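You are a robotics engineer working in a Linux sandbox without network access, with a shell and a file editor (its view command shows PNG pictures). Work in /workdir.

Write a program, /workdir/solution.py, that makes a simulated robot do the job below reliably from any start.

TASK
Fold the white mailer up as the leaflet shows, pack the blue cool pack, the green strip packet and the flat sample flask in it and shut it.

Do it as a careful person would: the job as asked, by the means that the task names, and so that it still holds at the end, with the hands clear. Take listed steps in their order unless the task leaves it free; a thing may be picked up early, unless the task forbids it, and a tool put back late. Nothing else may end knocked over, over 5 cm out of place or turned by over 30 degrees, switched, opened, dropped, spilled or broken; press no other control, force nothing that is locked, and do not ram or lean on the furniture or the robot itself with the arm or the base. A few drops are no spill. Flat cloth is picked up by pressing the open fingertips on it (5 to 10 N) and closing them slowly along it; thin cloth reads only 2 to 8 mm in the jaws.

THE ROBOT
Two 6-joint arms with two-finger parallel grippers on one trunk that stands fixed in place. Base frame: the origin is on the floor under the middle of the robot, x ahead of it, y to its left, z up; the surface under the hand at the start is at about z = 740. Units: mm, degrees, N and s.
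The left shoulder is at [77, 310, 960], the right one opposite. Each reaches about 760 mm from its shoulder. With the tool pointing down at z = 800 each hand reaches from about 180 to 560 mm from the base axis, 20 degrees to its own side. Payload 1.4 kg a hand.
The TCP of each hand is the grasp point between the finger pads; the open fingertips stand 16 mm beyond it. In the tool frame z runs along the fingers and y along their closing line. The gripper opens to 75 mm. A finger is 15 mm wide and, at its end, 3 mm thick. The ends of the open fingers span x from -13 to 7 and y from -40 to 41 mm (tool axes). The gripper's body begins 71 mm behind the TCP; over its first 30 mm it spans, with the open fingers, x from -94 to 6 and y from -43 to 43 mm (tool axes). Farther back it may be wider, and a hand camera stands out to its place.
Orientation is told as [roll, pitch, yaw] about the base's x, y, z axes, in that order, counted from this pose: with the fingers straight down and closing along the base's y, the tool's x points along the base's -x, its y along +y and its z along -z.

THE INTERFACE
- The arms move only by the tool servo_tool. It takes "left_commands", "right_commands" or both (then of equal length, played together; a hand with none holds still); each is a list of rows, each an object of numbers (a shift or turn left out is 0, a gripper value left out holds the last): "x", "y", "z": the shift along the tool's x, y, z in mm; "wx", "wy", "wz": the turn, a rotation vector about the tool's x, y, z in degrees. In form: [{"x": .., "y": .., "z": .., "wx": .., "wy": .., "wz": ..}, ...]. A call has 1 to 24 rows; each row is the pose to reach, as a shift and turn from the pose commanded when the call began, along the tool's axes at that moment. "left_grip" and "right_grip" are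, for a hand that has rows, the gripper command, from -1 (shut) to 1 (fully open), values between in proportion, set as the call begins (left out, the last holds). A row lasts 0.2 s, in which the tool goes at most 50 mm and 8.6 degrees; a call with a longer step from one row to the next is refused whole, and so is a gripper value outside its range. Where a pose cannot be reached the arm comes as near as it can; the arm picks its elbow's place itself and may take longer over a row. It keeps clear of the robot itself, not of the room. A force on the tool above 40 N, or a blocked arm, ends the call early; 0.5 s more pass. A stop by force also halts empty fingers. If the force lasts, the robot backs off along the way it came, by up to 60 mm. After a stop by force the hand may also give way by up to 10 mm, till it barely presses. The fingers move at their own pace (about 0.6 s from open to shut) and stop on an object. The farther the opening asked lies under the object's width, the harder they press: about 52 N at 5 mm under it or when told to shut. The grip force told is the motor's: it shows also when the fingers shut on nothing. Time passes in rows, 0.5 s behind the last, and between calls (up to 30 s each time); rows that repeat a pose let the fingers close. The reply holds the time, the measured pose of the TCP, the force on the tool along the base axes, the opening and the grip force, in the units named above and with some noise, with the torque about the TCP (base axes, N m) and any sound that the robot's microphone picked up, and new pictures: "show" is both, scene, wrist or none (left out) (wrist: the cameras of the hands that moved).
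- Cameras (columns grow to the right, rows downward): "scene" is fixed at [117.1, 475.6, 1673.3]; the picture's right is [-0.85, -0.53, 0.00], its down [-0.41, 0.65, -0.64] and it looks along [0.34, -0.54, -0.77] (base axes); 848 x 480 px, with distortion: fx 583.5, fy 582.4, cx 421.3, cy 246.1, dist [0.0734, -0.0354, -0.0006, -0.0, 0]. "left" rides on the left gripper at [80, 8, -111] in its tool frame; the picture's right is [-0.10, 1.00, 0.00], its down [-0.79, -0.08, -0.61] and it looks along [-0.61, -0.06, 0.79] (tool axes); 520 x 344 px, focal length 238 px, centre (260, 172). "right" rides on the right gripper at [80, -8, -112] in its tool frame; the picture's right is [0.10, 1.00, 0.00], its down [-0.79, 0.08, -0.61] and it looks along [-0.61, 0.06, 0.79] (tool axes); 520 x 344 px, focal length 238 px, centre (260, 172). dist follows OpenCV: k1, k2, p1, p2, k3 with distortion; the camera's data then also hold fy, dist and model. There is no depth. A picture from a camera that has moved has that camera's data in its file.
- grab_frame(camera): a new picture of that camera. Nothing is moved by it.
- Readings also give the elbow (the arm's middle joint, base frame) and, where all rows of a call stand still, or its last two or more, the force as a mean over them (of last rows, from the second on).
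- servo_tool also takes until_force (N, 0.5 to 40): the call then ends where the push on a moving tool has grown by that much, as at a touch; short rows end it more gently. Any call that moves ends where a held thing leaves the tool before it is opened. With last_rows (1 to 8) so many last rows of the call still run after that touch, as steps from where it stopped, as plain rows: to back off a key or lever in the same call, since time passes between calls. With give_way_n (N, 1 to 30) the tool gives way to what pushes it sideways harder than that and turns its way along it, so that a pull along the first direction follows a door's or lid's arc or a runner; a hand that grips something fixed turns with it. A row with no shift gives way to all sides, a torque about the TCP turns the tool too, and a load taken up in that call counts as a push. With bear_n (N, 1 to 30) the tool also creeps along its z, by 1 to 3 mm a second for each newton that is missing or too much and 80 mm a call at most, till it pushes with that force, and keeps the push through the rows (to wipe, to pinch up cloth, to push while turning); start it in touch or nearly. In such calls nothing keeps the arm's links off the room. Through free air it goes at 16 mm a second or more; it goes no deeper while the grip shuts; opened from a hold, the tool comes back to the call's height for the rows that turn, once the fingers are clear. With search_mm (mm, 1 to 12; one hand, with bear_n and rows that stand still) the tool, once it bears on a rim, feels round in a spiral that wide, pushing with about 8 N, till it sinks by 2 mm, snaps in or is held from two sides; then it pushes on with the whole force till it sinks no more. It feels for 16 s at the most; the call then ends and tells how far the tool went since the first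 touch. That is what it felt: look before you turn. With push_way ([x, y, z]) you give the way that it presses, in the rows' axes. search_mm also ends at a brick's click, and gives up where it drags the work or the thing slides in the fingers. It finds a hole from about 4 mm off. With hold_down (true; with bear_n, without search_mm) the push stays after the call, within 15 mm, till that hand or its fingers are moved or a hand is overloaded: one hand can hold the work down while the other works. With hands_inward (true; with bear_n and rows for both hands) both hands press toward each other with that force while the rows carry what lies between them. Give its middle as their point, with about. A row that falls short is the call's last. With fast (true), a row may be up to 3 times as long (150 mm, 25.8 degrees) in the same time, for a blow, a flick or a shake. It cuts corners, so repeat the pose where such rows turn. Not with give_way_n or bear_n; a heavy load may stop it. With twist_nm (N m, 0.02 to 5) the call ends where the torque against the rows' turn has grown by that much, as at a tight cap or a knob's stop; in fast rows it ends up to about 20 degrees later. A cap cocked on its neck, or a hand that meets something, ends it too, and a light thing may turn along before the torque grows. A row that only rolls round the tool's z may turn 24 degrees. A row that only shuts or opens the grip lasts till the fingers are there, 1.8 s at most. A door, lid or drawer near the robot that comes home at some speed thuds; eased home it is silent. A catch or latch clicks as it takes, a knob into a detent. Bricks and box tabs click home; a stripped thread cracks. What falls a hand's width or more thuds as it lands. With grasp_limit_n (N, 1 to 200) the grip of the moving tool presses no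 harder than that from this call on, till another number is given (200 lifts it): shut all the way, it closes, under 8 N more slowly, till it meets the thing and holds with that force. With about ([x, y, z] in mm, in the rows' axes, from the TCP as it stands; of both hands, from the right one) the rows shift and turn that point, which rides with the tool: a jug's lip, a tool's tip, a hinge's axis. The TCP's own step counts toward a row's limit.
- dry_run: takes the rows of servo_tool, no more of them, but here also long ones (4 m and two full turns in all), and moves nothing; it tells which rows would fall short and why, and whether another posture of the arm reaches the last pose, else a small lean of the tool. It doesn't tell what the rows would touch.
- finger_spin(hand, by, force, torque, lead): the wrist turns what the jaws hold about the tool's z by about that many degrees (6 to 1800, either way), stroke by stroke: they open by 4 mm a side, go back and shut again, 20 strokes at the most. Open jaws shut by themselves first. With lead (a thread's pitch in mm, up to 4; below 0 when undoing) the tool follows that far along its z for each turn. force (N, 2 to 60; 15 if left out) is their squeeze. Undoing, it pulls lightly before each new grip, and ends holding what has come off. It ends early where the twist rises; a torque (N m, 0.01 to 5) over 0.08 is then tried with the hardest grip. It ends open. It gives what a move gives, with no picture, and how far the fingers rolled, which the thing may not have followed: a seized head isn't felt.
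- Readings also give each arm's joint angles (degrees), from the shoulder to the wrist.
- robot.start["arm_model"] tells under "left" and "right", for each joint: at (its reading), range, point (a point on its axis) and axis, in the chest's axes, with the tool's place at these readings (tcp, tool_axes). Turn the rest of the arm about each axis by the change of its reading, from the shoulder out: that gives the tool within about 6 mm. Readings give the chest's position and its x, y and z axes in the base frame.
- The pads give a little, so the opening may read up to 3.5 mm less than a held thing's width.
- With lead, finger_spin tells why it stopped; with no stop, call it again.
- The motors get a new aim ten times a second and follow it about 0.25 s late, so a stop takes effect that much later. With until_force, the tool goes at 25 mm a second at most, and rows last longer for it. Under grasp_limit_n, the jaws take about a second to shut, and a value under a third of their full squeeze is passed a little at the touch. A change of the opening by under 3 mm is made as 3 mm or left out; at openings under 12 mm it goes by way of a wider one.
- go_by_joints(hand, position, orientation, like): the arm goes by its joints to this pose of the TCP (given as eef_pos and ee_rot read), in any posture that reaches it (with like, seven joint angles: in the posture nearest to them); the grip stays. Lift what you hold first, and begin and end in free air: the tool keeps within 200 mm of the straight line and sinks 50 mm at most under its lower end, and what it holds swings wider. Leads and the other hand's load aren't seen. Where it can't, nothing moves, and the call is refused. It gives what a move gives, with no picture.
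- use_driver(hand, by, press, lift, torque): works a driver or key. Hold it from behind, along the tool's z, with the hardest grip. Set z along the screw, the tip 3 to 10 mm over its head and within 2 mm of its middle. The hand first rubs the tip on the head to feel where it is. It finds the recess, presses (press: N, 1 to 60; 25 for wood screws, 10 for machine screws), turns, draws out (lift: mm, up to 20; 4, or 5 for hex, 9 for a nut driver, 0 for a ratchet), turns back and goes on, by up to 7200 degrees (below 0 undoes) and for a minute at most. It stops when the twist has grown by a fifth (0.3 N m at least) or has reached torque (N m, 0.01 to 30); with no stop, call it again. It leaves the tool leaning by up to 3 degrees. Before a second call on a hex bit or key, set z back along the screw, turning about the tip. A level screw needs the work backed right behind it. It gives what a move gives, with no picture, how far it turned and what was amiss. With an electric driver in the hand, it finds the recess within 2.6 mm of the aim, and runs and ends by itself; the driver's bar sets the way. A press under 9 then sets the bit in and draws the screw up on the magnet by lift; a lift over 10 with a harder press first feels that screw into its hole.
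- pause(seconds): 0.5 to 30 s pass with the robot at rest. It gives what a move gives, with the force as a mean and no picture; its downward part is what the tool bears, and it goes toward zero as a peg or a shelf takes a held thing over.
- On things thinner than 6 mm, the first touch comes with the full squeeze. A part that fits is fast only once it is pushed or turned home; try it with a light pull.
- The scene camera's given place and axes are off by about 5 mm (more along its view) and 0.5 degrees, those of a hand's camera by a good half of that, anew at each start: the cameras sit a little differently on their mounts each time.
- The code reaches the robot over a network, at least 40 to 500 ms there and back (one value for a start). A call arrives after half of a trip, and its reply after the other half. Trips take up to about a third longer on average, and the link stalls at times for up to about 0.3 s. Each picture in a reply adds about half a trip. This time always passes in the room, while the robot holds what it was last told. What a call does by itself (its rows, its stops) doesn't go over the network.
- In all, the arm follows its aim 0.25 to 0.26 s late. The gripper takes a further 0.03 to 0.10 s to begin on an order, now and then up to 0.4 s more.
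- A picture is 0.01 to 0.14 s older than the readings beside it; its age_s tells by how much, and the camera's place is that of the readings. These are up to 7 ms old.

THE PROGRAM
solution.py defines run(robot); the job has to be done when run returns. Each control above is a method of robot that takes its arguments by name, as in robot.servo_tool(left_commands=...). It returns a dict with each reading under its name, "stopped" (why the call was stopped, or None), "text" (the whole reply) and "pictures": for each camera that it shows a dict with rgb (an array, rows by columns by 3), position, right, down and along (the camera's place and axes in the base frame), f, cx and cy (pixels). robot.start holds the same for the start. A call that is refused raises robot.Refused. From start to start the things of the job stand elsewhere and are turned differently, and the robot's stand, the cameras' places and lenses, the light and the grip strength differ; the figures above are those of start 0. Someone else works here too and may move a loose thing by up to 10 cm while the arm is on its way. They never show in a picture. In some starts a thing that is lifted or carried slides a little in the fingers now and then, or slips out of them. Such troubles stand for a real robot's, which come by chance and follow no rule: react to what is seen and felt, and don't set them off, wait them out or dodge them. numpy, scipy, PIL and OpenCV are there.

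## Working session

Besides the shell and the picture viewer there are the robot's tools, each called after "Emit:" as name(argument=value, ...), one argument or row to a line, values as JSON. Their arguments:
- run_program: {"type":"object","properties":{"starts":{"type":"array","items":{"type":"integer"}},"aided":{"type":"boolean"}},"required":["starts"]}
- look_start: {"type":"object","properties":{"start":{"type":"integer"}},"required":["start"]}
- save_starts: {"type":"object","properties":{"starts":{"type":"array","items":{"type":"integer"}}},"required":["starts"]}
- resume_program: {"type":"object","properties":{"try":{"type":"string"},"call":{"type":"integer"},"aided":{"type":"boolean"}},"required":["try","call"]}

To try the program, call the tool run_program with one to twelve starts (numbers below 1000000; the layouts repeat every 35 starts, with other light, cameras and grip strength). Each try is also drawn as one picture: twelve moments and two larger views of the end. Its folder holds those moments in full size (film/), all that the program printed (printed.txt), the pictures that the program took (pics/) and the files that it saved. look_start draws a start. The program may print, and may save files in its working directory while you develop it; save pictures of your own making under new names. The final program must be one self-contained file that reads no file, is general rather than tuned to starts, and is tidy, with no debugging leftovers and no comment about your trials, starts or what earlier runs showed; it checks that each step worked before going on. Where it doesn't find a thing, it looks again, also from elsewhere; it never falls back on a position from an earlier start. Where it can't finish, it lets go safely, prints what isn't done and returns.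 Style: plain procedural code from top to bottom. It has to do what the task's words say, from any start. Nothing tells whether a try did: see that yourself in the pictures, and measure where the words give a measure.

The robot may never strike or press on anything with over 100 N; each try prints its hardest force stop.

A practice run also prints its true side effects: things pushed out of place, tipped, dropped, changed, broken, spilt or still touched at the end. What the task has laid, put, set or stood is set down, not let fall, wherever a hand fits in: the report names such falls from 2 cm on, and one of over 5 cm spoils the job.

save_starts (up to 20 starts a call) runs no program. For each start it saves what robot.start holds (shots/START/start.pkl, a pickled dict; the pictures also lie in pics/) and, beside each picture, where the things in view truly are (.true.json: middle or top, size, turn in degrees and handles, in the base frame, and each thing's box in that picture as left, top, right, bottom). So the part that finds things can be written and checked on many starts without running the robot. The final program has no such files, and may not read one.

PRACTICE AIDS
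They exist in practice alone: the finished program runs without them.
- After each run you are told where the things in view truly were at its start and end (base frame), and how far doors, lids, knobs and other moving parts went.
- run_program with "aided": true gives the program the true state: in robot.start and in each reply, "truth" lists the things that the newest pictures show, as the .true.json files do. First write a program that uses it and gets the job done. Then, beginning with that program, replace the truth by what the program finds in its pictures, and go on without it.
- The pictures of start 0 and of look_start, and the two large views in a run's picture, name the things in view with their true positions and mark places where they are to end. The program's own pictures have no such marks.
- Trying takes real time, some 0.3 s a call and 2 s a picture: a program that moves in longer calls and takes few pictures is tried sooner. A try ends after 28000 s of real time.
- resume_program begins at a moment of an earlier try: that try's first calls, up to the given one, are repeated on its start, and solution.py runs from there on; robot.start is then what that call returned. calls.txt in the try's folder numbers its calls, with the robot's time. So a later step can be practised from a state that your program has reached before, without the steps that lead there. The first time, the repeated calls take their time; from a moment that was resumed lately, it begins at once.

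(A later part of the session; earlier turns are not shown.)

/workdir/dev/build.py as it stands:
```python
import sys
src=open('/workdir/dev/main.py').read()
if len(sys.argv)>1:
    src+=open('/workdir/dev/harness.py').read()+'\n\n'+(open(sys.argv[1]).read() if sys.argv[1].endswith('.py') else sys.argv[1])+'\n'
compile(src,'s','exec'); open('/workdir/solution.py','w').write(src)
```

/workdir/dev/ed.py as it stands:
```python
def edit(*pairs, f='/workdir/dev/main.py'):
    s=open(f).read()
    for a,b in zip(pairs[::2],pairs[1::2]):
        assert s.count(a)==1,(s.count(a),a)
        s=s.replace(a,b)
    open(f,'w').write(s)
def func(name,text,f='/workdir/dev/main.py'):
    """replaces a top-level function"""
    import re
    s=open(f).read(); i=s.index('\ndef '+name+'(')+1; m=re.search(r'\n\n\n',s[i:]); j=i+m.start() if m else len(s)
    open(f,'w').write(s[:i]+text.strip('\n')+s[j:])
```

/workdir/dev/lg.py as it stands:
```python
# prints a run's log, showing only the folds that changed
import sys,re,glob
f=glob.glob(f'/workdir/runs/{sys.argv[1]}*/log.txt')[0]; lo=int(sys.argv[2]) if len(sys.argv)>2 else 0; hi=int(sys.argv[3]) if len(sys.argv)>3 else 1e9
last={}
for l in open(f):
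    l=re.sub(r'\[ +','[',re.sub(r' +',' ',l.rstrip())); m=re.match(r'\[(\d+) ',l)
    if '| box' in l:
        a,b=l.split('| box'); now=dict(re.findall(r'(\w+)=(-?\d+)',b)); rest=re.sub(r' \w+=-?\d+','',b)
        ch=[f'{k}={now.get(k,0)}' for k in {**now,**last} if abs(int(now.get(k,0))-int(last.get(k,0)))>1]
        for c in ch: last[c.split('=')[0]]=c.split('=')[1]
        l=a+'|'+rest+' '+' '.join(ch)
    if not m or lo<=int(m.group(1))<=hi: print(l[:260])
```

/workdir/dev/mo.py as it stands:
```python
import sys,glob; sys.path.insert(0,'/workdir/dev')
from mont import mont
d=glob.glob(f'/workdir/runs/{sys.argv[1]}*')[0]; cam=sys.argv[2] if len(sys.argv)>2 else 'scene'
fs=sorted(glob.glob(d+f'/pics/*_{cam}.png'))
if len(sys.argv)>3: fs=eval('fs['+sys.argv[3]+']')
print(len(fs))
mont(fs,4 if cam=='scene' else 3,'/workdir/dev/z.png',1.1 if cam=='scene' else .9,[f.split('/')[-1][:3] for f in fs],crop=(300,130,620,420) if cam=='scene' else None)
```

```bash
cd /workdir/dev && sed -n 900,1400p main.py
```

```text
    w = box_way((0, 5, floor + 5 + SIZE[name][1] / 2 * sin(tilt)), R, step=20)
    above = backed(w, (82 - floor) / cos(lean))
    beside = [box_way((hand * 215, -55, 35), R), box_way((hand * 165, -45, 88), R)]
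    set_down(hand, name, [raised(S.aim[hand], 32), *beside, above, w])
    move({hand: departure(hand, above, box_way((hand * 110, -50, 130), R))}, dwell=1)
    if not in_box(name, hand, floor + SIZE[name][2]):
        raise Failed(f"the {name} is not in the box")


# ---------------------------------------------------------------- moving and holding the mailer

def within_room(x, y, yaw):
    """The nearest pose at which the mailer rests on the table and keeps clear of what stands behind it."""
    points = np.concatenate([RIMS[name][:, :2] @ R[:, :2].T + p for name, (R, p) in panel_frames(S.folds).items()])
    points = points @ rz(yaw).T
    return vec(min(max(x, S.edge + 90), (np.interp(y + points[:, 1], MAP_Y, S.back) - points[:, 0]).min() - 12), y, yaw)


def poses_between(start, goal, n):
    return [start + t * vec(*(goal - start)[:2], wrap(goal[2] - start[2])) for t in np.linspace(0, 1, n + 1)]


def easy(hand, at):
    """An attitude in which the hand reaches a place with its fingers as upright as may be."""
    far = np.linalg.norm((at - shoulder(hand))[:2])
    heading = heading_from_shoulder(hand, at)
    return leaning(heading, np.interp(far, (400, 720), (0, 52)), np.interp(far, (330, 450), (50, 0)) * hand - heading / 2)


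def press_paths(poses):
    """For each hand the path of the best place on the blank to drag it through these poses by."""
    flat = silhouette([(panel.outline + 300) / 4 for panel in PANELS.values()], (150, 150))
    spots = np.argwhere(cv2.erode(cv2.dilate(flat, np.ones((3, 3))), np.ones((9, 9))))[:, ::-1] * 4.0 - 300
    paths = np.array([spots @ rz(pose[2])[:2, :2].T + pose[:2] for pose in poses])
    chosen = {}
    for hand in NAME:
        far = np.linalg.norm(paths - shoulder(hand)[:2], axis=2).max(0)
        aside = (-hand * (paths[..., 1] - np.array(poses)[:, 1:2])).min(0)
        fit = (paths[..., 0].min(0) > max(S.edge + 20, 255)) & (far < 610)
        if not fit.any():
            return None
        merit = np.minimum(aside, 130 + aside / 10) - np.maximum(far - 480, 0) / 4
        chosen[hand] = paths[:, np.argmax(np.where(fit, merit, -1e6))]
    return chosen if (chosen[LEFT] - chosen[RIGHT])[:, 1].min() > 175 else None


def slide_blank():
    """Drags and turns the blank to where its walls can be raised, in strokes of two pressed fingertips."""
    x = within_room(415, 0, -32)[0]
    goal = within_room(x, 0, np.interp(x, (365, 415), (-22, -40)))
    for _ in range(9):
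        locate(LEFT, RIGHT)
        spin = wrap(goal[2] - S.box[2])
        if abs(spin) < 4 and np.linalg.norm((goal - S.box)[:2]) < 12:
            return
        for most in (100, 80, 65, 50, 35, 20, 0):
            end = vec(goal[0], goal[1], S.box[2] + np.clip(spin * 1.1, -most, most))
            count = int(max(abs(end[2] - S.box[2]) / 7, np.linalg.norm((end - S.box)[:2]) / 22)) + 2
            poses = [S.box] + [within_room(*pose) for pose in poses_between(S.box, end, count)[1:]]
            paths = press_paths(poses)
            if paths:
                break
        else:
            raise Failed("the mailer lies out of reach")
        landings, strokes = {}, {}
        for hand, path in paths.items():
            path = np.c_[path, np.full(len(path), TABLE + CARD)]
            landings[hand] = landing(way(path[0], easy(hand, path[0]), (0, 0, -8)))
            strokes[hand] = [way(b, easy(hand, b), (b - a) * 6 / (np.linalg.norm(b - a) + .1) - (0, 0, 8), step=70)
                             for a, b in zip(path, path[1:])]
        move(landings, {hand: 0 for hand in NAME})
        move(strokes)
        move({hand: [raised(S.aim[hand], 0), raised(S.aim[hand], 50)] for hand in NAME})
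        S.box = poses[-1]
    raise Failed("the mailer could not be slid into place")


def pinch(hand, least=1, most=4.5, dwell=0):
    """Shuts the jaws and checks by their opening what thickness of card they hold."""
    move({}, {hand: 0}, dwell=dwell)
    if not least < width(hand) < most:
        raise Failed("the jaws missed the card")


def front_grip(hand, x=55):
    return box_way((hand * x, -58, 35), rx(4) @ leaning(90 + 90 * hand, 35), step=25)


def lid_grip(hand, angle=90):
    return box_way(on_panel("back", hand * 50, 200, {"back": angle}), rx(angle - 90) @ leaning(90 + 90 * hand, 45), step=35)


def flap_grip(hand, angle=0, lid=0):
    at = on_panel("flap", hand * 45, 250, {"back": 90, "lid": lid, "flap": angle})
    return box_way(at, rx(lid + angle) @ leaning(90 + 90 * hand, 30), step=35)


def let_go(hand):
    """Opens a hand that holds the mailer and takes it to its lookout."""
    if hand in S.holds:
        clear = {lid_grip: 105, flap_grip: 60}.get(S.holds.pop(hand), 70)
        move({hand: [raised(S.aim[hand], 0)]}, {hand: 55}, dwell=1)
        move({hand: departure(hand, backed(S.aim[hand], clear))}, dwell=1)


def carry(hand, grip, x, yaw, *angle):
    """Takes the held mailer over the table to a pose."""
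    goal, ways = within_room(x, 0, yaw), []
    for S.box in poses_between(S.box, goal, 1 + int(abs(wrap(goal[2] - S.box[2])) / 10)):
        ways.append(grip(hand, *angle))
    move({hand: ways[1:]})


def steady(hand, grip, x, yaw, press, *angle):
    """Has a hand pinch the mailer, set it at a pose and press it down; the other hand then looks where it is."""
    let_go(-hand)
    if S.holds.get(hand) is not grip:
        let_go(hand)
        locate(hand)
        w = grip(hand, np.clip(S.folds["back"] + S.folds["lid"] / 2, 75, 95)) if grip is lid_grip else grip(hand)
        move({hand: approach(hand, backed(w, 105 if grip is lid_grip else 70), w)}, {hand: 60})
        S.holds[hand] = grip
        pinch(hand)
    carry(hand, grip, x, yaw, *angle)
    S.folds.update({"front": 87} if grip is front_grip else {"back": (*angle, 90)[0], "lid": 0})
    if press:
        move({hand: [pushing(S.aim[hand], 0, 0, -press)]})
        locate(-hand)


def sweep(hand, name, way_at, angles, most):
    """Pushes a panel round its hinge in steps, each with the force that the last one took."""
    hinge = rz(S.box[2]) @ panel_frames(S.folds)[name][0] @ vec(*PANELS[name].axis, 0)
    for before, angle in zip(angles, angles[1:]):
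        force = turn(hinge * (angle - before)) @ felt_force(hand)
        move({hand: [way_at(angle)._replace(force=force * min(1, most / (np.linalg.norm(force) + .01)))]})


# ---------------------------------------------------------------- the front and back walls
# Card springs back by nearly half, so each crease is bent well past its angle.

def prise_front():
    """One fingertip stands behind the hinge, the other grips the wall's edge, and the hand tips over."""
    R, foot = leaning(90, 3, -90), (-30, -48, CARD)
    move({RIGHT: [home(RIGHT)]})
    move({LEFT: landing(box_way(foot, R, (0, 0, -20), pad_of(R, 270, 75)))}, {LEFT: 75})
    move({}, {LEFT: 0}, grasp_limit_n=12)
    heel = pad_of(R, 270, width(LEFT))
    for angles in ((5, 10), (15,), (20,), (25,), (32,)):
        move({LEFT: [box_way(foot, rx(-angle) @ R, (0, 0, -20), heel, 12) for angle in angles]})
    move({LEFT: [raised(S.aim[LEFT], 0), raised(S.aim[LEFT], 60)]}, {LEFT: 75}, grasp_limit_n=200)
    S.folds["front"] = 7


def front_roll(angle, lift=0, press=0):
    at = on_panel("front", 25, -84, {"front": angle}) + (0, 0, lift)
    return box_way(at, leaning(90, 90 - angle, -90), (0, 0, -press), step=30)


def raise_front():
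    """Slips a finger under the prised edge, pinches the wall and stands it up."""
    locate(LEFT, RIGHT)
    prise_front()
    move({LEFT: [lookout(LEFT)]})
    locate(RIGHT, LEFT)
    hold = box_way((20, 62, CARD), leaning(-40, 48, 90), (0, 0, -12))
    R = leaning(90, 55, -90)
    pad = pad_of(R, 90, 30)
    move({LEFT: landing(hold), RIGHT: landing(box_way((25, -128, 1), R, (0, 0, -2), pad))}, {LEFT: 0, RIGHT: 30})
    move({RIGHT: [box_way((25, -114, 1), R, (0, 2, -2), pad, 12), box_way((25, -104, 2), R, (0, 3, -.5), pad, 12)]})
    move({RIGHT: [box_way((25, -98, 22), R, (0, 1.5, 1.5), pad, 12)]})
    move({RIGHT: [box_way((25, -83, 10), R, (0, 2, 0), pad, 12)]})
    move({RIGHT: [front_roll(35, press=5)]}, {RIGHT: 0})
    pinch(RIGHT)
    move({RIGHT: [front_roll(angle, press=5) for angle in (48, 61, 74, 88, 102)]})
    move({RIGHT: [front_roll(75), front_roll(55)]})
    move({LEFT: [raised(hold, 0), raised(hold, 80), lookout(LEFT)], RIGHT: []}, {RIGHT: 40})
    move({RIGHT: [backed(S.aim[RIGHT], 55), home(RIGHT)]})
    S.folds["front"] = 52


def front_overbend(angle, press=0):
    return box_way(on_panel("front", 5, -84, {"front": angle}), rx(90 - angle) @ leaning(0, 20), (0, 0, -press), step=40)


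def crease_front():
    """Bends the front wall far over and waits, till it stays upright."""
    move({RIGHT: [home(RIGHT)]})
    locate(LEFT)
    w = front_overbend(np.clip(S.folds["front"], 62, 90))
    move({LEFT: approach(LEFT, backed(w, 55), w)}, {LEFT: 50})
    pinch(LEFT)
    move({LEFT: [front_overbend(angle, np.interp(angle, (130, 155), (5, 11))) for angle in (75, 90, 105, 120, 134, 147)]})
    S.robot.pause(seconds=14)
    move({LEFT: [front_overbend(angle, 2) for angle in (134, 121, 108, 95)]})
    move({LEFT: [front_overbend(82)]}, {LEFT: 45}, dwell=1)
    move({LEFT: departure(LEFT, backed(S.aim[LEFT], 55))}, dwell=1)
    S.folds["front"] = 85
    locate(LEFT, RIGHT)
    if S.folds["front"] < 72:
        raise Failed("the front wall does not stay up")


def fork_way(angle):
    """The open jaws astride the lid's side, as it rises about the back wall's hinge."""
    heading, lean, x, y, above = (np.interp(angle, (0, 25, 50, 75), values) for values in (
        (-15, -25, -40, -45), (55, 68, 85, 90), (-60, -60, -55, -50), (244, 240, 220, 200), (20, -12, -4, -2)))
    force = rx(angle) @ vec(0, 0, np.interp(angle, (0, 20), (0, 1.5)))
    return box_way(on_panel("back", x, y, {"back": angle}, above), rx(angle) @ leaning(heading, lean, 90), force,
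                   (0, 37.5, 16), 35)


def raise_back():
    """Tips the blank by its front wall, which lifts the lid; forks the lid and swings it up."""
    locate(RIGHT, LEFT)
    under = shifted(fork_way(0), 0, 0, -6)
    beside = shifted(under, -72, 20, 10)
    move({LEFT: [raised(beside, 70, 70)], RIGHT: [raised(front_roll(87), 70, 70), front_roll(87)]}, {LEFT: 75, RIGHT: 45})
    pinch(RIGHT)
    move({RIGHT: [front_roll(63, 5), front_roll(40, 12)], LEFT: [beside]})
    move({LEFT: [under]})
    move({RIGHT: [front_roll(83)]})
    move({RIGHT: [S.aim[RIGHT], raised(S.aim[RIGHT], 60)]}, {RIGHT: 40})
    hold, R = box_way((-5, -7, CARD), leaning(90, 18, -90), (0, 0, -13)), leaning(90, 14, -90)
    move({RIGHT: [box_way((-5, -20, 85), R, step=70), box_way((-5, -10, 40), R), *landing(hold)[1:]]}, {RIGHT: 0})
    move({LEFT: [fork_way(angle) for angle in (15, 25, 38, 50)]})
    move({LEFT: [fork_way(62), fork_way(75), lid_grip(LEFT)]})
    pinch(LEFT)
    S.holds[LEFT], S.folds["back"] = lid_grip, 90
    move({LEFT: [pushing(lid_grip(LEFT, 93), 0, 0, -5)]})
    move({RIGHT: [raised(hold, 0), box_way((5, -15, 60), leaning(90, 18, -90)),
                  box_way((70, -90, 150), leaning(90, 25, -90)), lookout(RIGHT)]})


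def crease_back():
    steady(LEFT, lid_grip, 435, -55, 0)
    for angles in ((90, 100, 108, 116), (124, 132), (139, 145)):
        move({LEFT: [pushing(lid_grip(LEFT, angle), 0, 0, -np.interp(angle, (100, 145), (8, 6))) for angle in angles]})
    S.robot.pause(seconds=12)
    move({LEFT: [pushing(lid_grip(LEFT, angle), 0, 0, -2) for angle in (135, 120, 105, 90)]})
    pinch(LEFT)


# ---------------------------------------------------------------- the ears and the side walls

def back_ear_way(side, angle):
    at = on_panel(("back ear", side), side * 128, 70, {**S.folds, ("back ear", side): angle}, -5)
    R = leaning(90 + side * np.interp(angle, (0, 60), (75, 60)), 60, -side * 90)
    return box_way((at[0], at[1], 16), R, step=25)


def fold_back_ear(side):
    """One hand holds the wall by the lid; a finger of the other pushes the ear flat against it."""
    steady(-side, lid_grip, 395, -90 + 10 * side, 10, 83)
    w = back_ear_way(side, -50)
    move({side: approach(side, backed(w, 70), w)}, {side: 0})
    sweep(side, ("back ear", side), lambda angle: back_ear_way(side, angle),
          (-50, -10, 25, 60, 95, 125, 150, 170, 180, 180), 6)
    S.robot.pause(seconds=2)
    ways = [back_ear_way(side, angle) for angle in (130, 95, 70)]
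    move({side: departure(side, *ways, raised(backed(ways[-1], 70), 20))})
    S.folds["back ear", side] = 90


def front_ear_way(side, angle):
    x, R = side * np.interp(angle, (30, 90), (138, 127)), leaning(90 + 90 * side, 35)
    at = on_panel(("front ear", side), x, -80, {**S.folds, ("front ear", side): angle}, -5)
    return box_way(at, R, point=pad_of(R, -90, 60), step=25)


def fold_front_ear(side):
    """One hand holds the wall; the other pushes the ear round and squeezes it against the wall."""
    steady(-side, front_grip, 400, -90, 8)
    w = front_ear_way(side, -45)
    move({side: approach(side, raised(w, 70), w)}, {side: 60})
    sweep(side, ("front ear", side), lambda angle: front_ear_way(side, angle), (-45, -10, 25, 60, 95, 125), 5)
    move({side: [front_grip(side, 66)]}, {side: 0}, dwell=2)
    squeezed = width(side)
    move({side: [front_grip(side, 70)]}, {side: 40})
    move({side: departure(side, raised(S.aim[side], 70))})
    if squeezed < 3.5:
        raise Failed("the ear was not between the jaws")
    S.folds["front ear", side] = 90


def side_way(side, out, y, z, lean, cone, opening=0, force=(0, 0), step=25):
    """The tip of the finger on the outside of a side strip; its place and force count outward and up."""
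    R = ry(side * lean) @ leaning(90, cone)
    return box_way((side * out, y, z), R, (side * force[0], 0, force[1]), pad_of(R, 90 + 90 * side, -opening), step)


def press_side(side, force):
    w = box_way((side * 94, -8, 66), rx(8) @ leaning(90 + 90 * side, 5), (0, 0, -force))
    move({side: [box_way((side * 96, -60, 105), leaning(90 + 90 * side, 5)), *landing(w, 30)]}, {side: 30}, dwell=2)
    move({side: [raised(w, 0), raised(w, 30), box_way((side * 130, -50, 130), leaning(90 + 90 * side, 20))]})


def roll_side(side):
    """Raises a side strip, bends it over the ears, squeezes it against itself and pushes its two tabs home."""
    steady(-side, lid_grip, 400, -88, 10)
    held, S.heard = S.aim[-side], ""
    lifted = raised(held, 36, 15)._replace(R=turn(rz(S.box[2]) @ vec(0, -side * 6, 0)) @ held.R)
    beside = [side_way(side, 255, 15, 60, 55, 5), side_way(side, 250, 15, 6, 55, 5)]
    move({-side: [raised(held, 0), lifted], side: approach(side, *beside)}, {side: 0})
    move({side: [side_way(side, 203, 15, 6, 55, 5, step=15)]})
    move({-side: [raised(held, 0, 15), held]})
    sweep(side, ("outer", side), lambda a: side_way(
        side, 98 + 100 * cos(a) + 4 * sin(a), 15 - a / 5, 100 * sin(a), 55 - a / 12, 5 + a / 5), (3, 20, 45, 70, 93), 6)
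    move({side: [side_way(side, 95, -4, 103, 45, 25, 66)._replace(force=felt_force(side))]}, {side: 66}, dwell=1)
    sweep(side, ("outer", side), lambda a: side_way(
        side, 93 - 42 * sin(a), -4, 66 + 42 * cos(a), np.interp(a, (45, 115), (45, 22)), np.interp(a, (5, 90), (25, 33)), 66),
        (5, 25, 45, 65, 90, 112), 7)
    for out, z, lean, opening in ((62, 38, 10, 45), (74, 26, 0, 32)):
        move({side: [side_way(side, out, 0, z, lean, 35, opening, (1, -3))]}, {side: opening})
    move({side: [side_way(side, 80, 0, 16, -7, 35, 28)]}, {side: 26})
    move({side: [side_way(side, 89, 0, 16, -7, 35, 15)]}, {side: 13}, dwell=3)
    move({side: [side_way(side, 89, 0, 16, -7, 35, 15, (0, -5))]}, {side: 0}, grasp_limit_n=7, dwell=1)
    move({side: [side_way(side, 90, 0, 6, -7, 35, 17, (0, -12), 10)]}, dwell=1)
    move({side: [side_way(side, 82, 0, 16, 0, 35, 28)]}, {side: 30}, grasp_limit_n=200)
    move({side: [side_way(side, 82, y, z, 0, 35, 28, step=45) for y, z in ((0, 95), (-65, 105))]})
    press_side(side, 18)
    move({side: [lookout(side)]})
    if S.heard.count("click") < 2:
        raise Failed("the side wall's tabs did not click home")
    S.folds.update({(name, side): 90 for name in ("outer", "top", "inner")}, front=90)


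# ---------------------------------------------------------------- the lid

def wing_way(side, angle):
    x, R = side * np.interp(angle, (30, 90), (131, 122)), leaning(90 + 90 * side, 42)
    at = on_panel(("wing", side), x, 178, {"back": 90, ("wing", side): angle}, -5)
    return box_way(at, R, point=pad_of(R, 90, 60), step=25)


def fold_wing(side):
    """One hand holds the lid; the other pushes the wing round and squeezes it against the lid."""
    steady(-side, lid_grip if side == RIGHT else flap_grip, 380, -90, 10)
    w = wing_way(side, -30)
    move({side: approach(side, shifted(w, side * 55, -30, 50), shifted(w, side * 50, 0, 10), w)}, {side: 60})
    sweep(side, ("wing", side), lambda angle: wing_way(side, angle), (-30, -5, 25, 60, 95, 125), 5)
    squeeze = box_way((side * 56, 54, 128), leaning(90 + 90 * side, 42), step=25)
    move({side: [squeeze]}, {side: 0}, dwell=8)
    squeezed = width(side)
    move({}, {side: 60})
    move({side: departure(side, backed(squeeze, 95))})
    if squeezed < 3.5:
        raise Failed("the wing was not between the jaws")
    S.folds["wing", side] = 93


def crease_flap():
    steady(RIGHT, flap_grip, 420, -120, 0)
    for angles in ((0, 15, 30, 45), (60, 75), (88, 98)):
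        move({RIGHT: [pushing(flap_grip(RIGHT, angle, -angle / 8), 0, 0, -6) for angle in angles]})
    S.robot.pause(seconds=4)
    move({RIGHT: [pushing(flap_grip(RIGHT, angle), 0, 0, -2) for angle in (80, 65, 50)]})
    pinch(RIGHT)
    carry(RIGHT, flap_grip, 400, -90, 48)
    S.folds["flap"] = 45
    let_go(RIGHT)


def tuck_way(lid, flap):
    """The front finger of the open jaws on the back of the flap."""
    R = rx(5) @ leaning(180, 32)
    at = on_panel("flap", 10, 264.5, {"back": 90, "lid": lid, "flap": flap}, -2)
    return box_way(at, R, point=pad_of(R, 90, 50), step=25)


def corner_way(lid):
    """The open jaws astride the corner of lid and flap."""
    R = rx(np.interp(lid, (15, 40, 60), (8, 29, 37))) @ leaning(180, 32)
    at = on_panel("lid", 10, np.interp(lid, (15, 40, 60), (191, 187, 179)), {"back": 90, "lid": lid}, -1.3)
    return box_way(at, R, point=pad_of(R, -90, 50), step=20)


def top_way(lid, press=0):
    """The left hand's fingertips on top of the lid."""
    at = on_panel("lid", -62, 195, {"back": 90, "lid": lid}, -1.3)
    return box_way(at, rx((lid - 90) / 3) @ leaning(0, 55), rx((lid - 90) / 2.5) @ vec(0, 0, -press), (7, 0, 16), 20)


def bear(hand, w, least, most):
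    """Goes to a waypoint with the push that the hand has now, kept mostly downward."""
    force = rz(-S.box[2]) @ felt_force(hand)
    down = np.clip(-force[2], least, most)
    move({hand: [pushing(w, 0, np.clip(force[1], -down / 2, down / 2), -down)]})


def tuck_flap():
    """The right hand folds the flap under and steers it behind the front wall; the left holds the box,
    then pushes the lid down."""
    locate(LEFT, RIGHT)
    start, hold = tuck_way(0, 30), box_way((-95, -38, 65.6), leaning(0, 62), (0, 0, -12), (7, 0, 16))
    move({RIGHT: [box_way((150, 25, 240), leaning(180, 40), step=70), backed(start, 25), start], LEFT: landing(hold, 40)},
         {LEFT: 0, RIGHT: 50})
    for lid, flap in ((2, 50), (5, 66), (9, 82), (12, 96), (13, 108), (14, 118)):
        bear(RIGHT, tuck_way(lid, flap), 0, 6)
    for lid in (18, 25, 32, 39, 46, 52, 58, 62, 62):
        bear(RIGHT, corner_way(lid), 1 + lid / 14, 10)
    move({LEFT: [raised(hold, 0), box_way((-115, -25, 140), leaning(0, 58)), raised(top_way(50), 15), top_way(50)]})
    eased = way(point_now(RIGHT), S.aim[RIGHT].R, step=12)
    move({LEFT: [top_way(62, 5)], RIGHT: [eased, shifted(eased, 0, -5, 3)]})
    move({RIGHT: [shifted(eased, 0, -12, 25), shifted(eased, 15, -35, 70)._replace(step=30)]}, {RIGHT: 58})
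    move({LEFT: [top_way(70, 7), top_way(80, 9)], RIGHT: departure(RIGHT)})
    move({LEFT: departure(LEFT, raised(S.aim[LEFT], 0), raised(S.aim[LEFT], 50))}, dwell=1)
    S.folds.update(lid=80, flap=100)


def press_lid():
    locate(LEFT, RIGHT)
    w = box_way((5, -38, 65.6), leaning(170, 15), (0, 0, -10))
    move({LEFT: [home(LEFT)]})
    move({RIGHT: [raised(w, 60, 70), raised(w, 20, 20), raised(w, 0, 12), w]}, {RIGHT: 0}, dwell=5)
    move({RIGHT: departure(RIGHT, raised(w, 0), raised(w, 60))}, dwell=3)
    S.folds.update(lid=88, flap=92)
    locate(RIGHT, LEFT)
    if S.folds["lid"] < 84:
        raise Failed("the lid does not stay shut")


# ---------------------------------------------------------------- the job

STEPS = (("find the mailer", survey), ("find the things to pack", find_items),
         *((f"lay the {name} aside", clear_away, name) for name in SIZE),
         ("slide the blank into place", slide_blank),
         ("raise the front wall", raise_front), ("crease the front wall", crease_front),
         ("raise the back wall", raise_back), ("crease the back wall", crease_back),
         ("fold the right back ear", fold_back_ear, RIGHT), ("fold the left front ear", fold_front_ear, LEFT),
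         ("fold the right front ear", fold_front_ear, RIGHT), ("fold the left back ear", fold_back_ear, LEFT),
         ("roll the left side wall", roll_side, LEFT), ("roll the right side wall", roll_side, RIGHT),
         ("turn the box for packing", set_for_packing), *((f"pack the {name}", pack, name) for name in SIZE),
         ("fold the right wing", fold_wing, RIGHT), ("fold the left wing", fold_wing, LEFT),
         ("crease the flap", crease_flap), ("tuck the flap in", tuck_flap), ("press the lid shut", press_lid))


def withdraw():
    """Opens both hands and takes them out of whatever they are in."""
    S.holds.clear()
    for hand in NAME:
        w = S.aim[hand]
        low = point_now(hand)[2] < TABLE + 215
        for ways, grips in (([raised(w, 0)] * 2, {hand: max(width(hand) + 10, 35)}),
                            ([backed(w, 90 * low)], {}), (departure(hand, backed(w, 90 * low))[1:], {})):
            try:
                move({hand: ways}, grips, grasp_limit_n=200)
            except Failed as trouble:
                print(f"While withdrawing the {NAME[hand]} hand: {trouble}")


def attempt(what, step, *arguments):
    for _ in range(3):
        try:
            step(*arguments)
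            return True
        except (Failed, S.robot.Refused) as trouble:
            print(f"Could not {what}: {trouble}")
            withdraw()
    return False


def run(robot):
    begin(robot)
    for k, step in enumerate(STEPS):
        if not attempt(*step):
            print("Not done:", "; ".join(what for what, *_ in STEPS[k:]))
            return
    print("The mailer is folded, packed and shut.")
```

```bash
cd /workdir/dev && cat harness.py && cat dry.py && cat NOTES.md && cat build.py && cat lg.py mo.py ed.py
```

```text
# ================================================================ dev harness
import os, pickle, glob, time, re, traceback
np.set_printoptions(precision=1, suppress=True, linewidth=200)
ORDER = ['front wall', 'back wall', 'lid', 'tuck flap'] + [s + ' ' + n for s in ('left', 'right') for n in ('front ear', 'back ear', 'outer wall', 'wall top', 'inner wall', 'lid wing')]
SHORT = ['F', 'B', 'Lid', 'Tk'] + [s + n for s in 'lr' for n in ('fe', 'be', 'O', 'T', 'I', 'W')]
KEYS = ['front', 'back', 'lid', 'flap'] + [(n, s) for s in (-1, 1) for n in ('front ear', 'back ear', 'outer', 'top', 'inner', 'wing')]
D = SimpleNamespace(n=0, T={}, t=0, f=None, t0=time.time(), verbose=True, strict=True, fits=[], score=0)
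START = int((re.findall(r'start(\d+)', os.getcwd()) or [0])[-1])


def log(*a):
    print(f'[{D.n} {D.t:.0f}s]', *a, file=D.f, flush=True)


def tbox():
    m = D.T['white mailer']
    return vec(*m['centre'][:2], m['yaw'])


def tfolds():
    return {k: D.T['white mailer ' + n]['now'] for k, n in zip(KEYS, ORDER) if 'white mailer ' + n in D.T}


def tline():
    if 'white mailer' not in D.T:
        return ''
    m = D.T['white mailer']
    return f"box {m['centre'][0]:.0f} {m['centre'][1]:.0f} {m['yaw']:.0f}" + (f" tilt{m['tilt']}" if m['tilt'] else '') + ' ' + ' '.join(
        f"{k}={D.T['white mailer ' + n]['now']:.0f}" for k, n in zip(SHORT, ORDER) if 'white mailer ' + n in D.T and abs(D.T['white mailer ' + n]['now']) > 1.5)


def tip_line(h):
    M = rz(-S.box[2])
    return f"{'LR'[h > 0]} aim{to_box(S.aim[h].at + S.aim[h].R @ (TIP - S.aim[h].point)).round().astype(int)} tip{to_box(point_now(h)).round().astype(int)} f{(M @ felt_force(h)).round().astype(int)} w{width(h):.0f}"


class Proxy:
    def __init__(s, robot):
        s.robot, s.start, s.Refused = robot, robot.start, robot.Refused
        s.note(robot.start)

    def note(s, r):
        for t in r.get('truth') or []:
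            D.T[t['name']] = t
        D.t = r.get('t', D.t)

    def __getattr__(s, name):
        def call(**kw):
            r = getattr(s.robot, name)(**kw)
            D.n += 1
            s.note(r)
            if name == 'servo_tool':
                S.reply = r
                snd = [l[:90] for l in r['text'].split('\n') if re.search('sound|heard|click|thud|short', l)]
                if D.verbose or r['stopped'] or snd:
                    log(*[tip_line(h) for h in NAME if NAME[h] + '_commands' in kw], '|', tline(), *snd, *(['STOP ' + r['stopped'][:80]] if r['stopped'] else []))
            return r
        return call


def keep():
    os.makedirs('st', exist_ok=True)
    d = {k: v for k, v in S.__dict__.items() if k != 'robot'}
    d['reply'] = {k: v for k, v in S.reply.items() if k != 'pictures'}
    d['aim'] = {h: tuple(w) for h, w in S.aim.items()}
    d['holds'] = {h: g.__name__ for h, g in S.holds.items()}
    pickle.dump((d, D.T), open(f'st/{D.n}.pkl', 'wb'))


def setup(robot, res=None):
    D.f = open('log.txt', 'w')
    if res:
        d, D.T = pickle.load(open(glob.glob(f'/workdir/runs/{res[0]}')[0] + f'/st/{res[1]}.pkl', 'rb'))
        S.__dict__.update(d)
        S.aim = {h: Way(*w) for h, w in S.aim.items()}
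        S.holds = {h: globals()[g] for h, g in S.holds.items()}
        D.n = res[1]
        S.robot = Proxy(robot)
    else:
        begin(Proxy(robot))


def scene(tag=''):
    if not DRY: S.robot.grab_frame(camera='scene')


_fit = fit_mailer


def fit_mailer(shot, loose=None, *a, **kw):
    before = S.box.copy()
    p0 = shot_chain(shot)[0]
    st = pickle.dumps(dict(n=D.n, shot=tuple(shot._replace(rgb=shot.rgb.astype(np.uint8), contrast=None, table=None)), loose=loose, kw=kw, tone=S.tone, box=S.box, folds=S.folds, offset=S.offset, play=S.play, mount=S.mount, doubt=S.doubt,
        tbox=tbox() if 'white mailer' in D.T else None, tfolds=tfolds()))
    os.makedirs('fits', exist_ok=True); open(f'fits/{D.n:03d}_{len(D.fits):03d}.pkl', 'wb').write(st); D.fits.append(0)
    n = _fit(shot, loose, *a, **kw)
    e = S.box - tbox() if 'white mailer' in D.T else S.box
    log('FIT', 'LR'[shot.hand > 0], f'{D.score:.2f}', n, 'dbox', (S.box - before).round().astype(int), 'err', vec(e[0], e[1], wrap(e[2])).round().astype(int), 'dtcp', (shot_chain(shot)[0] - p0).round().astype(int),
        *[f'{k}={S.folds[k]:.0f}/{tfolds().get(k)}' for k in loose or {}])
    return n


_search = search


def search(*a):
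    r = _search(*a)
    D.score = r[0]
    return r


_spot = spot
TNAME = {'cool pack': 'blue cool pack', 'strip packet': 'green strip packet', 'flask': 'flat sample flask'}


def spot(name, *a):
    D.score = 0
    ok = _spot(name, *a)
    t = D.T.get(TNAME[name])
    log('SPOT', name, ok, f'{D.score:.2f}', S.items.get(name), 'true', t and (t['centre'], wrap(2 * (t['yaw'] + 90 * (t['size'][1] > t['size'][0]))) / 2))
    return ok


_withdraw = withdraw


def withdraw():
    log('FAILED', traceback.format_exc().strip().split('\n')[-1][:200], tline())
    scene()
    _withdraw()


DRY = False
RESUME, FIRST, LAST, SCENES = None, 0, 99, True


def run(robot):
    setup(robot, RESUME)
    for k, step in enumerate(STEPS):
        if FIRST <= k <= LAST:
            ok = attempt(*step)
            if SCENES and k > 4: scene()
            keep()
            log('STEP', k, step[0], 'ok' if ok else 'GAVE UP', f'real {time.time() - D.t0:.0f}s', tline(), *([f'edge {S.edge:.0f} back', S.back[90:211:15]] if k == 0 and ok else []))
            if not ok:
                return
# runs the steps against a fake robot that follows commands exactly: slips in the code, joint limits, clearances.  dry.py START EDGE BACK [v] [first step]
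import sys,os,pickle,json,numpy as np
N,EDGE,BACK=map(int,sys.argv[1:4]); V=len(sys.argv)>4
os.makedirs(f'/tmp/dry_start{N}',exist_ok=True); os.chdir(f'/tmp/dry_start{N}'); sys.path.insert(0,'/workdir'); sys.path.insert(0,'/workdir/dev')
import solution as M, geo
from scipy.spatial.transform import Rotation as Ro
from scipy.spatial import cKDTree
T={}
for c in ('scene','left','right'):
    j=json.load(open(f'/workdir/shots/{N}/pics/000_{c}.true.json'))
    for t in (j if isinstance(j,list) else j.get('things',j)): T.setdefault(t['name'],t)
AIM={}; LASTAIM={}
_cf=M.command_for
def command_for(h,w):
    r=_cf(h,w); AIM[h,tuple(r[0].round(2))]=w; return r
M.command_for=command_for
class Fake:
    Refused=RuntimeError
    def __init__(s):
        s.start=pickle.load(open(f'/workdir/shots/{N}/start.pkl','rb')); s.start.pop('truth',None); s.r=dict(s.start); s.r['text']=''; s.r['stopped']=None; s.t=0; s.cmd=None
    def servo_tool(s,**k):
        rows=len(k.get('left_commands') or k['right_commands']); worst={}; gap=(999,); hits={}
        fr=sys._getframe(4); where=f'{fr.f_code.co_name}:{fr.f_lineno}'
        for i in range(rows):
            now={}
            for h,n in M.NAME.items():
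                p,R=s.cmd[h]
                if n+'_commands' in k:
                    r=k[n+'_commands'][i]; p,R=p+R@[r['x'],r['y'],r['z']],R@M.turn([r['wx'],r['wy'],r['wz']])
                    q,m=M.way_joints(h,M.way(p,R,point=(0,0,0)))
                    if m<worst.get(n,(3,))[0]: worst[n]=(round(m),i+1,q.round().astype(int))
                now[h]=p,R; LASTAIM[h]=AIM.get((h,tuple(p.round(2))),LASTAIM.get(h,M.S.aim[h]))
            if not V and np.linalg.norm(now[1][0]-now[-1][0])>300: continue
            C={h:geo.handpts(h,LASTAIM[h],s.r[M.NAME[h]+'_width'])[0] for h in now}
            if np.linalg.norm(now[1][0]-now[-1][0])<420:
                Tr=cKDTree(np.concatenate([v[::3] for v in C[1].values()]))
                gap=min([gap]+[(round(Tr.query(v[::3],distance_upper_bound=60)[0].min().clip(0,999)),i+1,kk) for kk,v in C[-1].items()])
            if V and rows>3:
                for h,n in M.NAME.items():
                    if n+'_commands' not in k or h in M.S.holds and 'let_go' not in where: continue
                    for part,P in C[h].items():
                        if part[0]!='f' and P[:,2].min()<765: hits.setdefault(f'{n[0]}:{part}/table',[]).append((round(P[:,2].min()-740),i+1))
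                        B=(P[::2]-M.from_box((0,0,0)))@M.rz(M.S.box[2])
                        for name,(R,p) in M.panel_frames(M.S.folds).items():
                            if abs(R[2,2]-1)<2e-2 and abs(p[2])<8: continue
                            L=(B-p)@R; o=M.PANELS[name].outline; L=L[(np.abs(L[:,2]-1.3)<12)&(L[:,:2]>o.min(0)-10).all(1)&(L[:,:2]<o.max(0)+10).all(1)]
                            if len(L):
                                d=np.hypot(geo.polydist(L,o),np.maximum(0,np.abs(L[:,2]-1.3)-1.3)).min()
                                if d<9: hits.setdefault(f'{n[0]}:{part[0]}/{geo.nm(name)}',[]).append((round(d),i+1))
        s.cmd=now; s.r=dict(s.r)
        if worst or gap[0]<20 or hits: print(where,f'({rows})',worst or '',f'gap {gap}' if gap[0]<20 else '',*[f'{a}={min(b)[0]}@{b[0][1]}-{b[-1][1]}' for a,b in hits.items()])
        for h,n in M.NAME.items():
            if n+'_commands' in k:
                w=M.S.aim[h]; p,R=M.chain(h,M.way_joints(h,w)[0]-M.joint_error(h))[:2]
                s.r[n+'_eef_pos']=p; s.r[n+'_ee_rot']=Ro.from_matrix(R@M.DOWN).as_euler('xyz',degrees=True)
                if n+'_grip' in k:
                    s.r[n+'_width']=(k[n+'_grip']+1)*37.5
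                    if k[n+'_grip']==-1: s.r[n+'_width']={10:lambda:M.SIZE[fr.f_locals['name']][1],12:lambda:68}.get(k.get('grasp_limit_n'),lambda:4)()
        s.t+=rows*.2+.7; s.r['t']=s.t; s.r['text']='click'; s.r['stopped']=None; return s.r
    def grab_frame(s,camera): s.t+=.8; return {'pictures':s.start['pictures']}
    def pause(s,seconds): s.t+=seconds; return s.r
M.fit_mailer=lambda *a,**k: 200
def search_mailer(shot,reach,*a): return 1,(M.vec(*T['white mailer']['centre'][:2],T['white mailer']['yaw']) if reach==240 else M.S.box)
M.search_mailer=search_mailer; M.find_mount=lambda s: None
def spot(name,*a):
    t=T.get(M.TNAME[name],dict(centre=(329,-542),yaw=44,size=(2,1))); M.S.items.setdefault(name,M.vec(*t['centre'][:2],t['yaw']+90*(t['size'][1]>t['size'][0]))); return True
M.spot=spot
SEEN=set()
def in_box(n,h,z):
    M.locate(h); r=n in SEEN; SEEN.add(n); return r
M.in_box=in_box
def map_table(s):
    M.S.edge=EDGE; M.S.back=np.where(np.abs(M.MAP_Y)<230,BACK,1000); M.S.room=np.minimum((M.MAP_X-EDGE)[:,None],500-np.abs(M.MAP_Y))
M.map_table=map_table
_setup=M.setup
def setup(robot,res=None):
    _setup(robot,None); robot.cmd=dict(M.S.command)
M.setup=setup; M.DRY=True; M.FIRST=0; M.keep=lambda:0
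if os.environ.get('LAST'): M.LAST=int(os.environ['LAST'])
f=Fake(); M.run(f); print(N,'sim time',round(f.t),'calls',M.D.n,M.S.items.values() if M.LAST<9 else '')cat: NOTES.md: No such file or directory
```

```bash
cd /workdir/dev; cat build.py lg.py mo.py ed.py; ls ../runs | tail -5
```

```text
import sys
src=open('/workdir/dev/main.py').read()
if len(sys.argv)>1:
    src+=open('/workdir/dev/harness.py').read()+'\n\n'+(open(sys.argv[1]).read() if sys.argv[1].endswith('.py') else sys.argv[1])+'\n'
compile(src,'s','exec'); open('/workdir/solution.py','w').write(src)
# prints a run's log, showing only the folds that changed
import sys,re,glob
f=glob.glob(f'/workdir/runs/{sys.argv[1]}*/log.txt')[0]; lo=int(sys.argv[2]) if len(sys.argv)>2 else 0; hi=int(sys.argv[3]) if len(sys.argv)>3 else 1e9
last={}
for l in open(f):
    l=re.sub(r'\[ +','[',re.sub(r' +',' ',l.rstrip())); m=re.match(r'\[(\d+) ',l)
    if '| box' in l:
        a,b=l.split('| box'); now=dict(re.findall(r'(\w+)=(-?\d+)',b)); rest=re.sub(r' \w+=-?\d+','',b)
        ch=[f'{k}={now.get(k,0)}' for k in {**now,**last} if abs(int(now.get(k,0))-int(last.get(k,0)))>1]
        for c in ch: last[c.split('=')[0]]=c.split('=')[1]
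        l=a+'|'+rest+' '+' '.join(ch)
    if not m or lo<=int(m.group(1))<=hi: print(l[:260])
import sys,glob; sys.path.insert(0,'/workdir/dev')
from mont import mont
d=glob.glob(f'/workdir/runs/{sys.argv[1]}*')[0]; cam=sys.argv[2] if len(sys.argv)>2 else 'scene'
fs=sorted(glob.glob(d+f'/pics/*_{cam}.png'))
if len(sys.argv)>3: fs=eval('fs['+sys.argv[3]+']')
print(len(fs))
mont(fs,4 if cam=='scene' else 3,'/workdir/dev/z.png',1.1 if cam=='scene' else .9,[f.split('/')[-1][:3] for f in fs],crop=(300,130,620,420) if cam=='scene' else None)
def edit(*pairs, f='/workdir/dev/main.py'):
    s=open(f).read()
    for a,b in zip(pairs[::2],pairs[1::2]):
        assert s.count(a)==1,(s.count(a),a)
        s=s.replace(a,b)
    open(f,'w').write(s)
def func(name,text,f='/workdir/dev/main.py'):
    """replaces a top-level function"""
    import re
    s=open(f).read(); i=s.index('\ndef '+name+'(')+1; m=re.search(r'\n\n\n',s[i:]); j=i+m.start() if m else len(s)
    open(f,'w').write(s[:i]+text.strip('\n')+s[j:])
048_start27
049_start27
050_start27
051_start27
052_start27
```

```bash
cd /workdir/dev && python build.py "LAST=99" && for a in "27 230 720" "3 140 605" "19 365 860" "14 330 820"; do echo "== $a"; python dry.py $a; done
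```

```text
== 27 230 720
set_down:847 (19) {'left': (3, 8, array([ 43,   4, 148,  14,  94, -24]))} 
set_down:847 (20) {'left': (3, 10, array([ 43,   4, 148,  14,  94, -24]))} 
27 sim time 514 calls 359 
== 3 140 605
pick_up:838 (4) {'left': (-4, 4, array([ 29,  -5, 170,   3,  93, -72]))} 
crease_front:1090 (8) {'left': (2, 6, array([ 66,  62,  49,  73, 124,  40]))} gap (10, 6, 'wrist')
set_down:847 (19) {'left': (3, 8, array([ 43,   4, 148,  14,  94, -24]))} 
set_down:847 (20) {'left': (3, 10, array([ 43,   4, 148,  14,  94, -24]))} 
3 sim time 522 calls 364 
== 19 365 860
fold_back_ear:1155 (9) {'right': (0, 3, array([  5,  71,  18,  87,  51, -32]))} 
steady:1020 (7) {'right': (0, 2, array([ 13,  62,  18,  87,  59, -65]))} 
fold_back_ear:1155 (9) {'left': (0, 2, array([  9,  62,  21,  87,  59, -39]))} 
roll_side:1203 (9) {'right': (2, 3, array([ -5,  49,  52,  86,  54, -46]))} 
steady:1020 (5) {'right': (0, 2, array([ 23,  57,  18,  87,  69, -58]))} 
tuck_flap:1295 (8) {'right': (2, 5, array([ 27,  53,  27,  80,  64, -60]))} 
19 sim time 522 calls 364 
== 14 330 820
fold_back_ear:1155 (9) {'right': (0, 3, array([  5,  70,  18,  87,  51, -31]))} 
steady:1020 (7) {'right': (1, 4, array([  9,  49,  41,  87,  44, -77]))} 
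fold_back_ear:1155 (9) {'left': (0, 3, array([  5,  70,  18,  87,  51, -31]))} 
steady:1020 (5) {'right': (1, 2, array([ 25,  45,  33,  87,  69, -56]))} 
14 sim time 514 calls 359 
```

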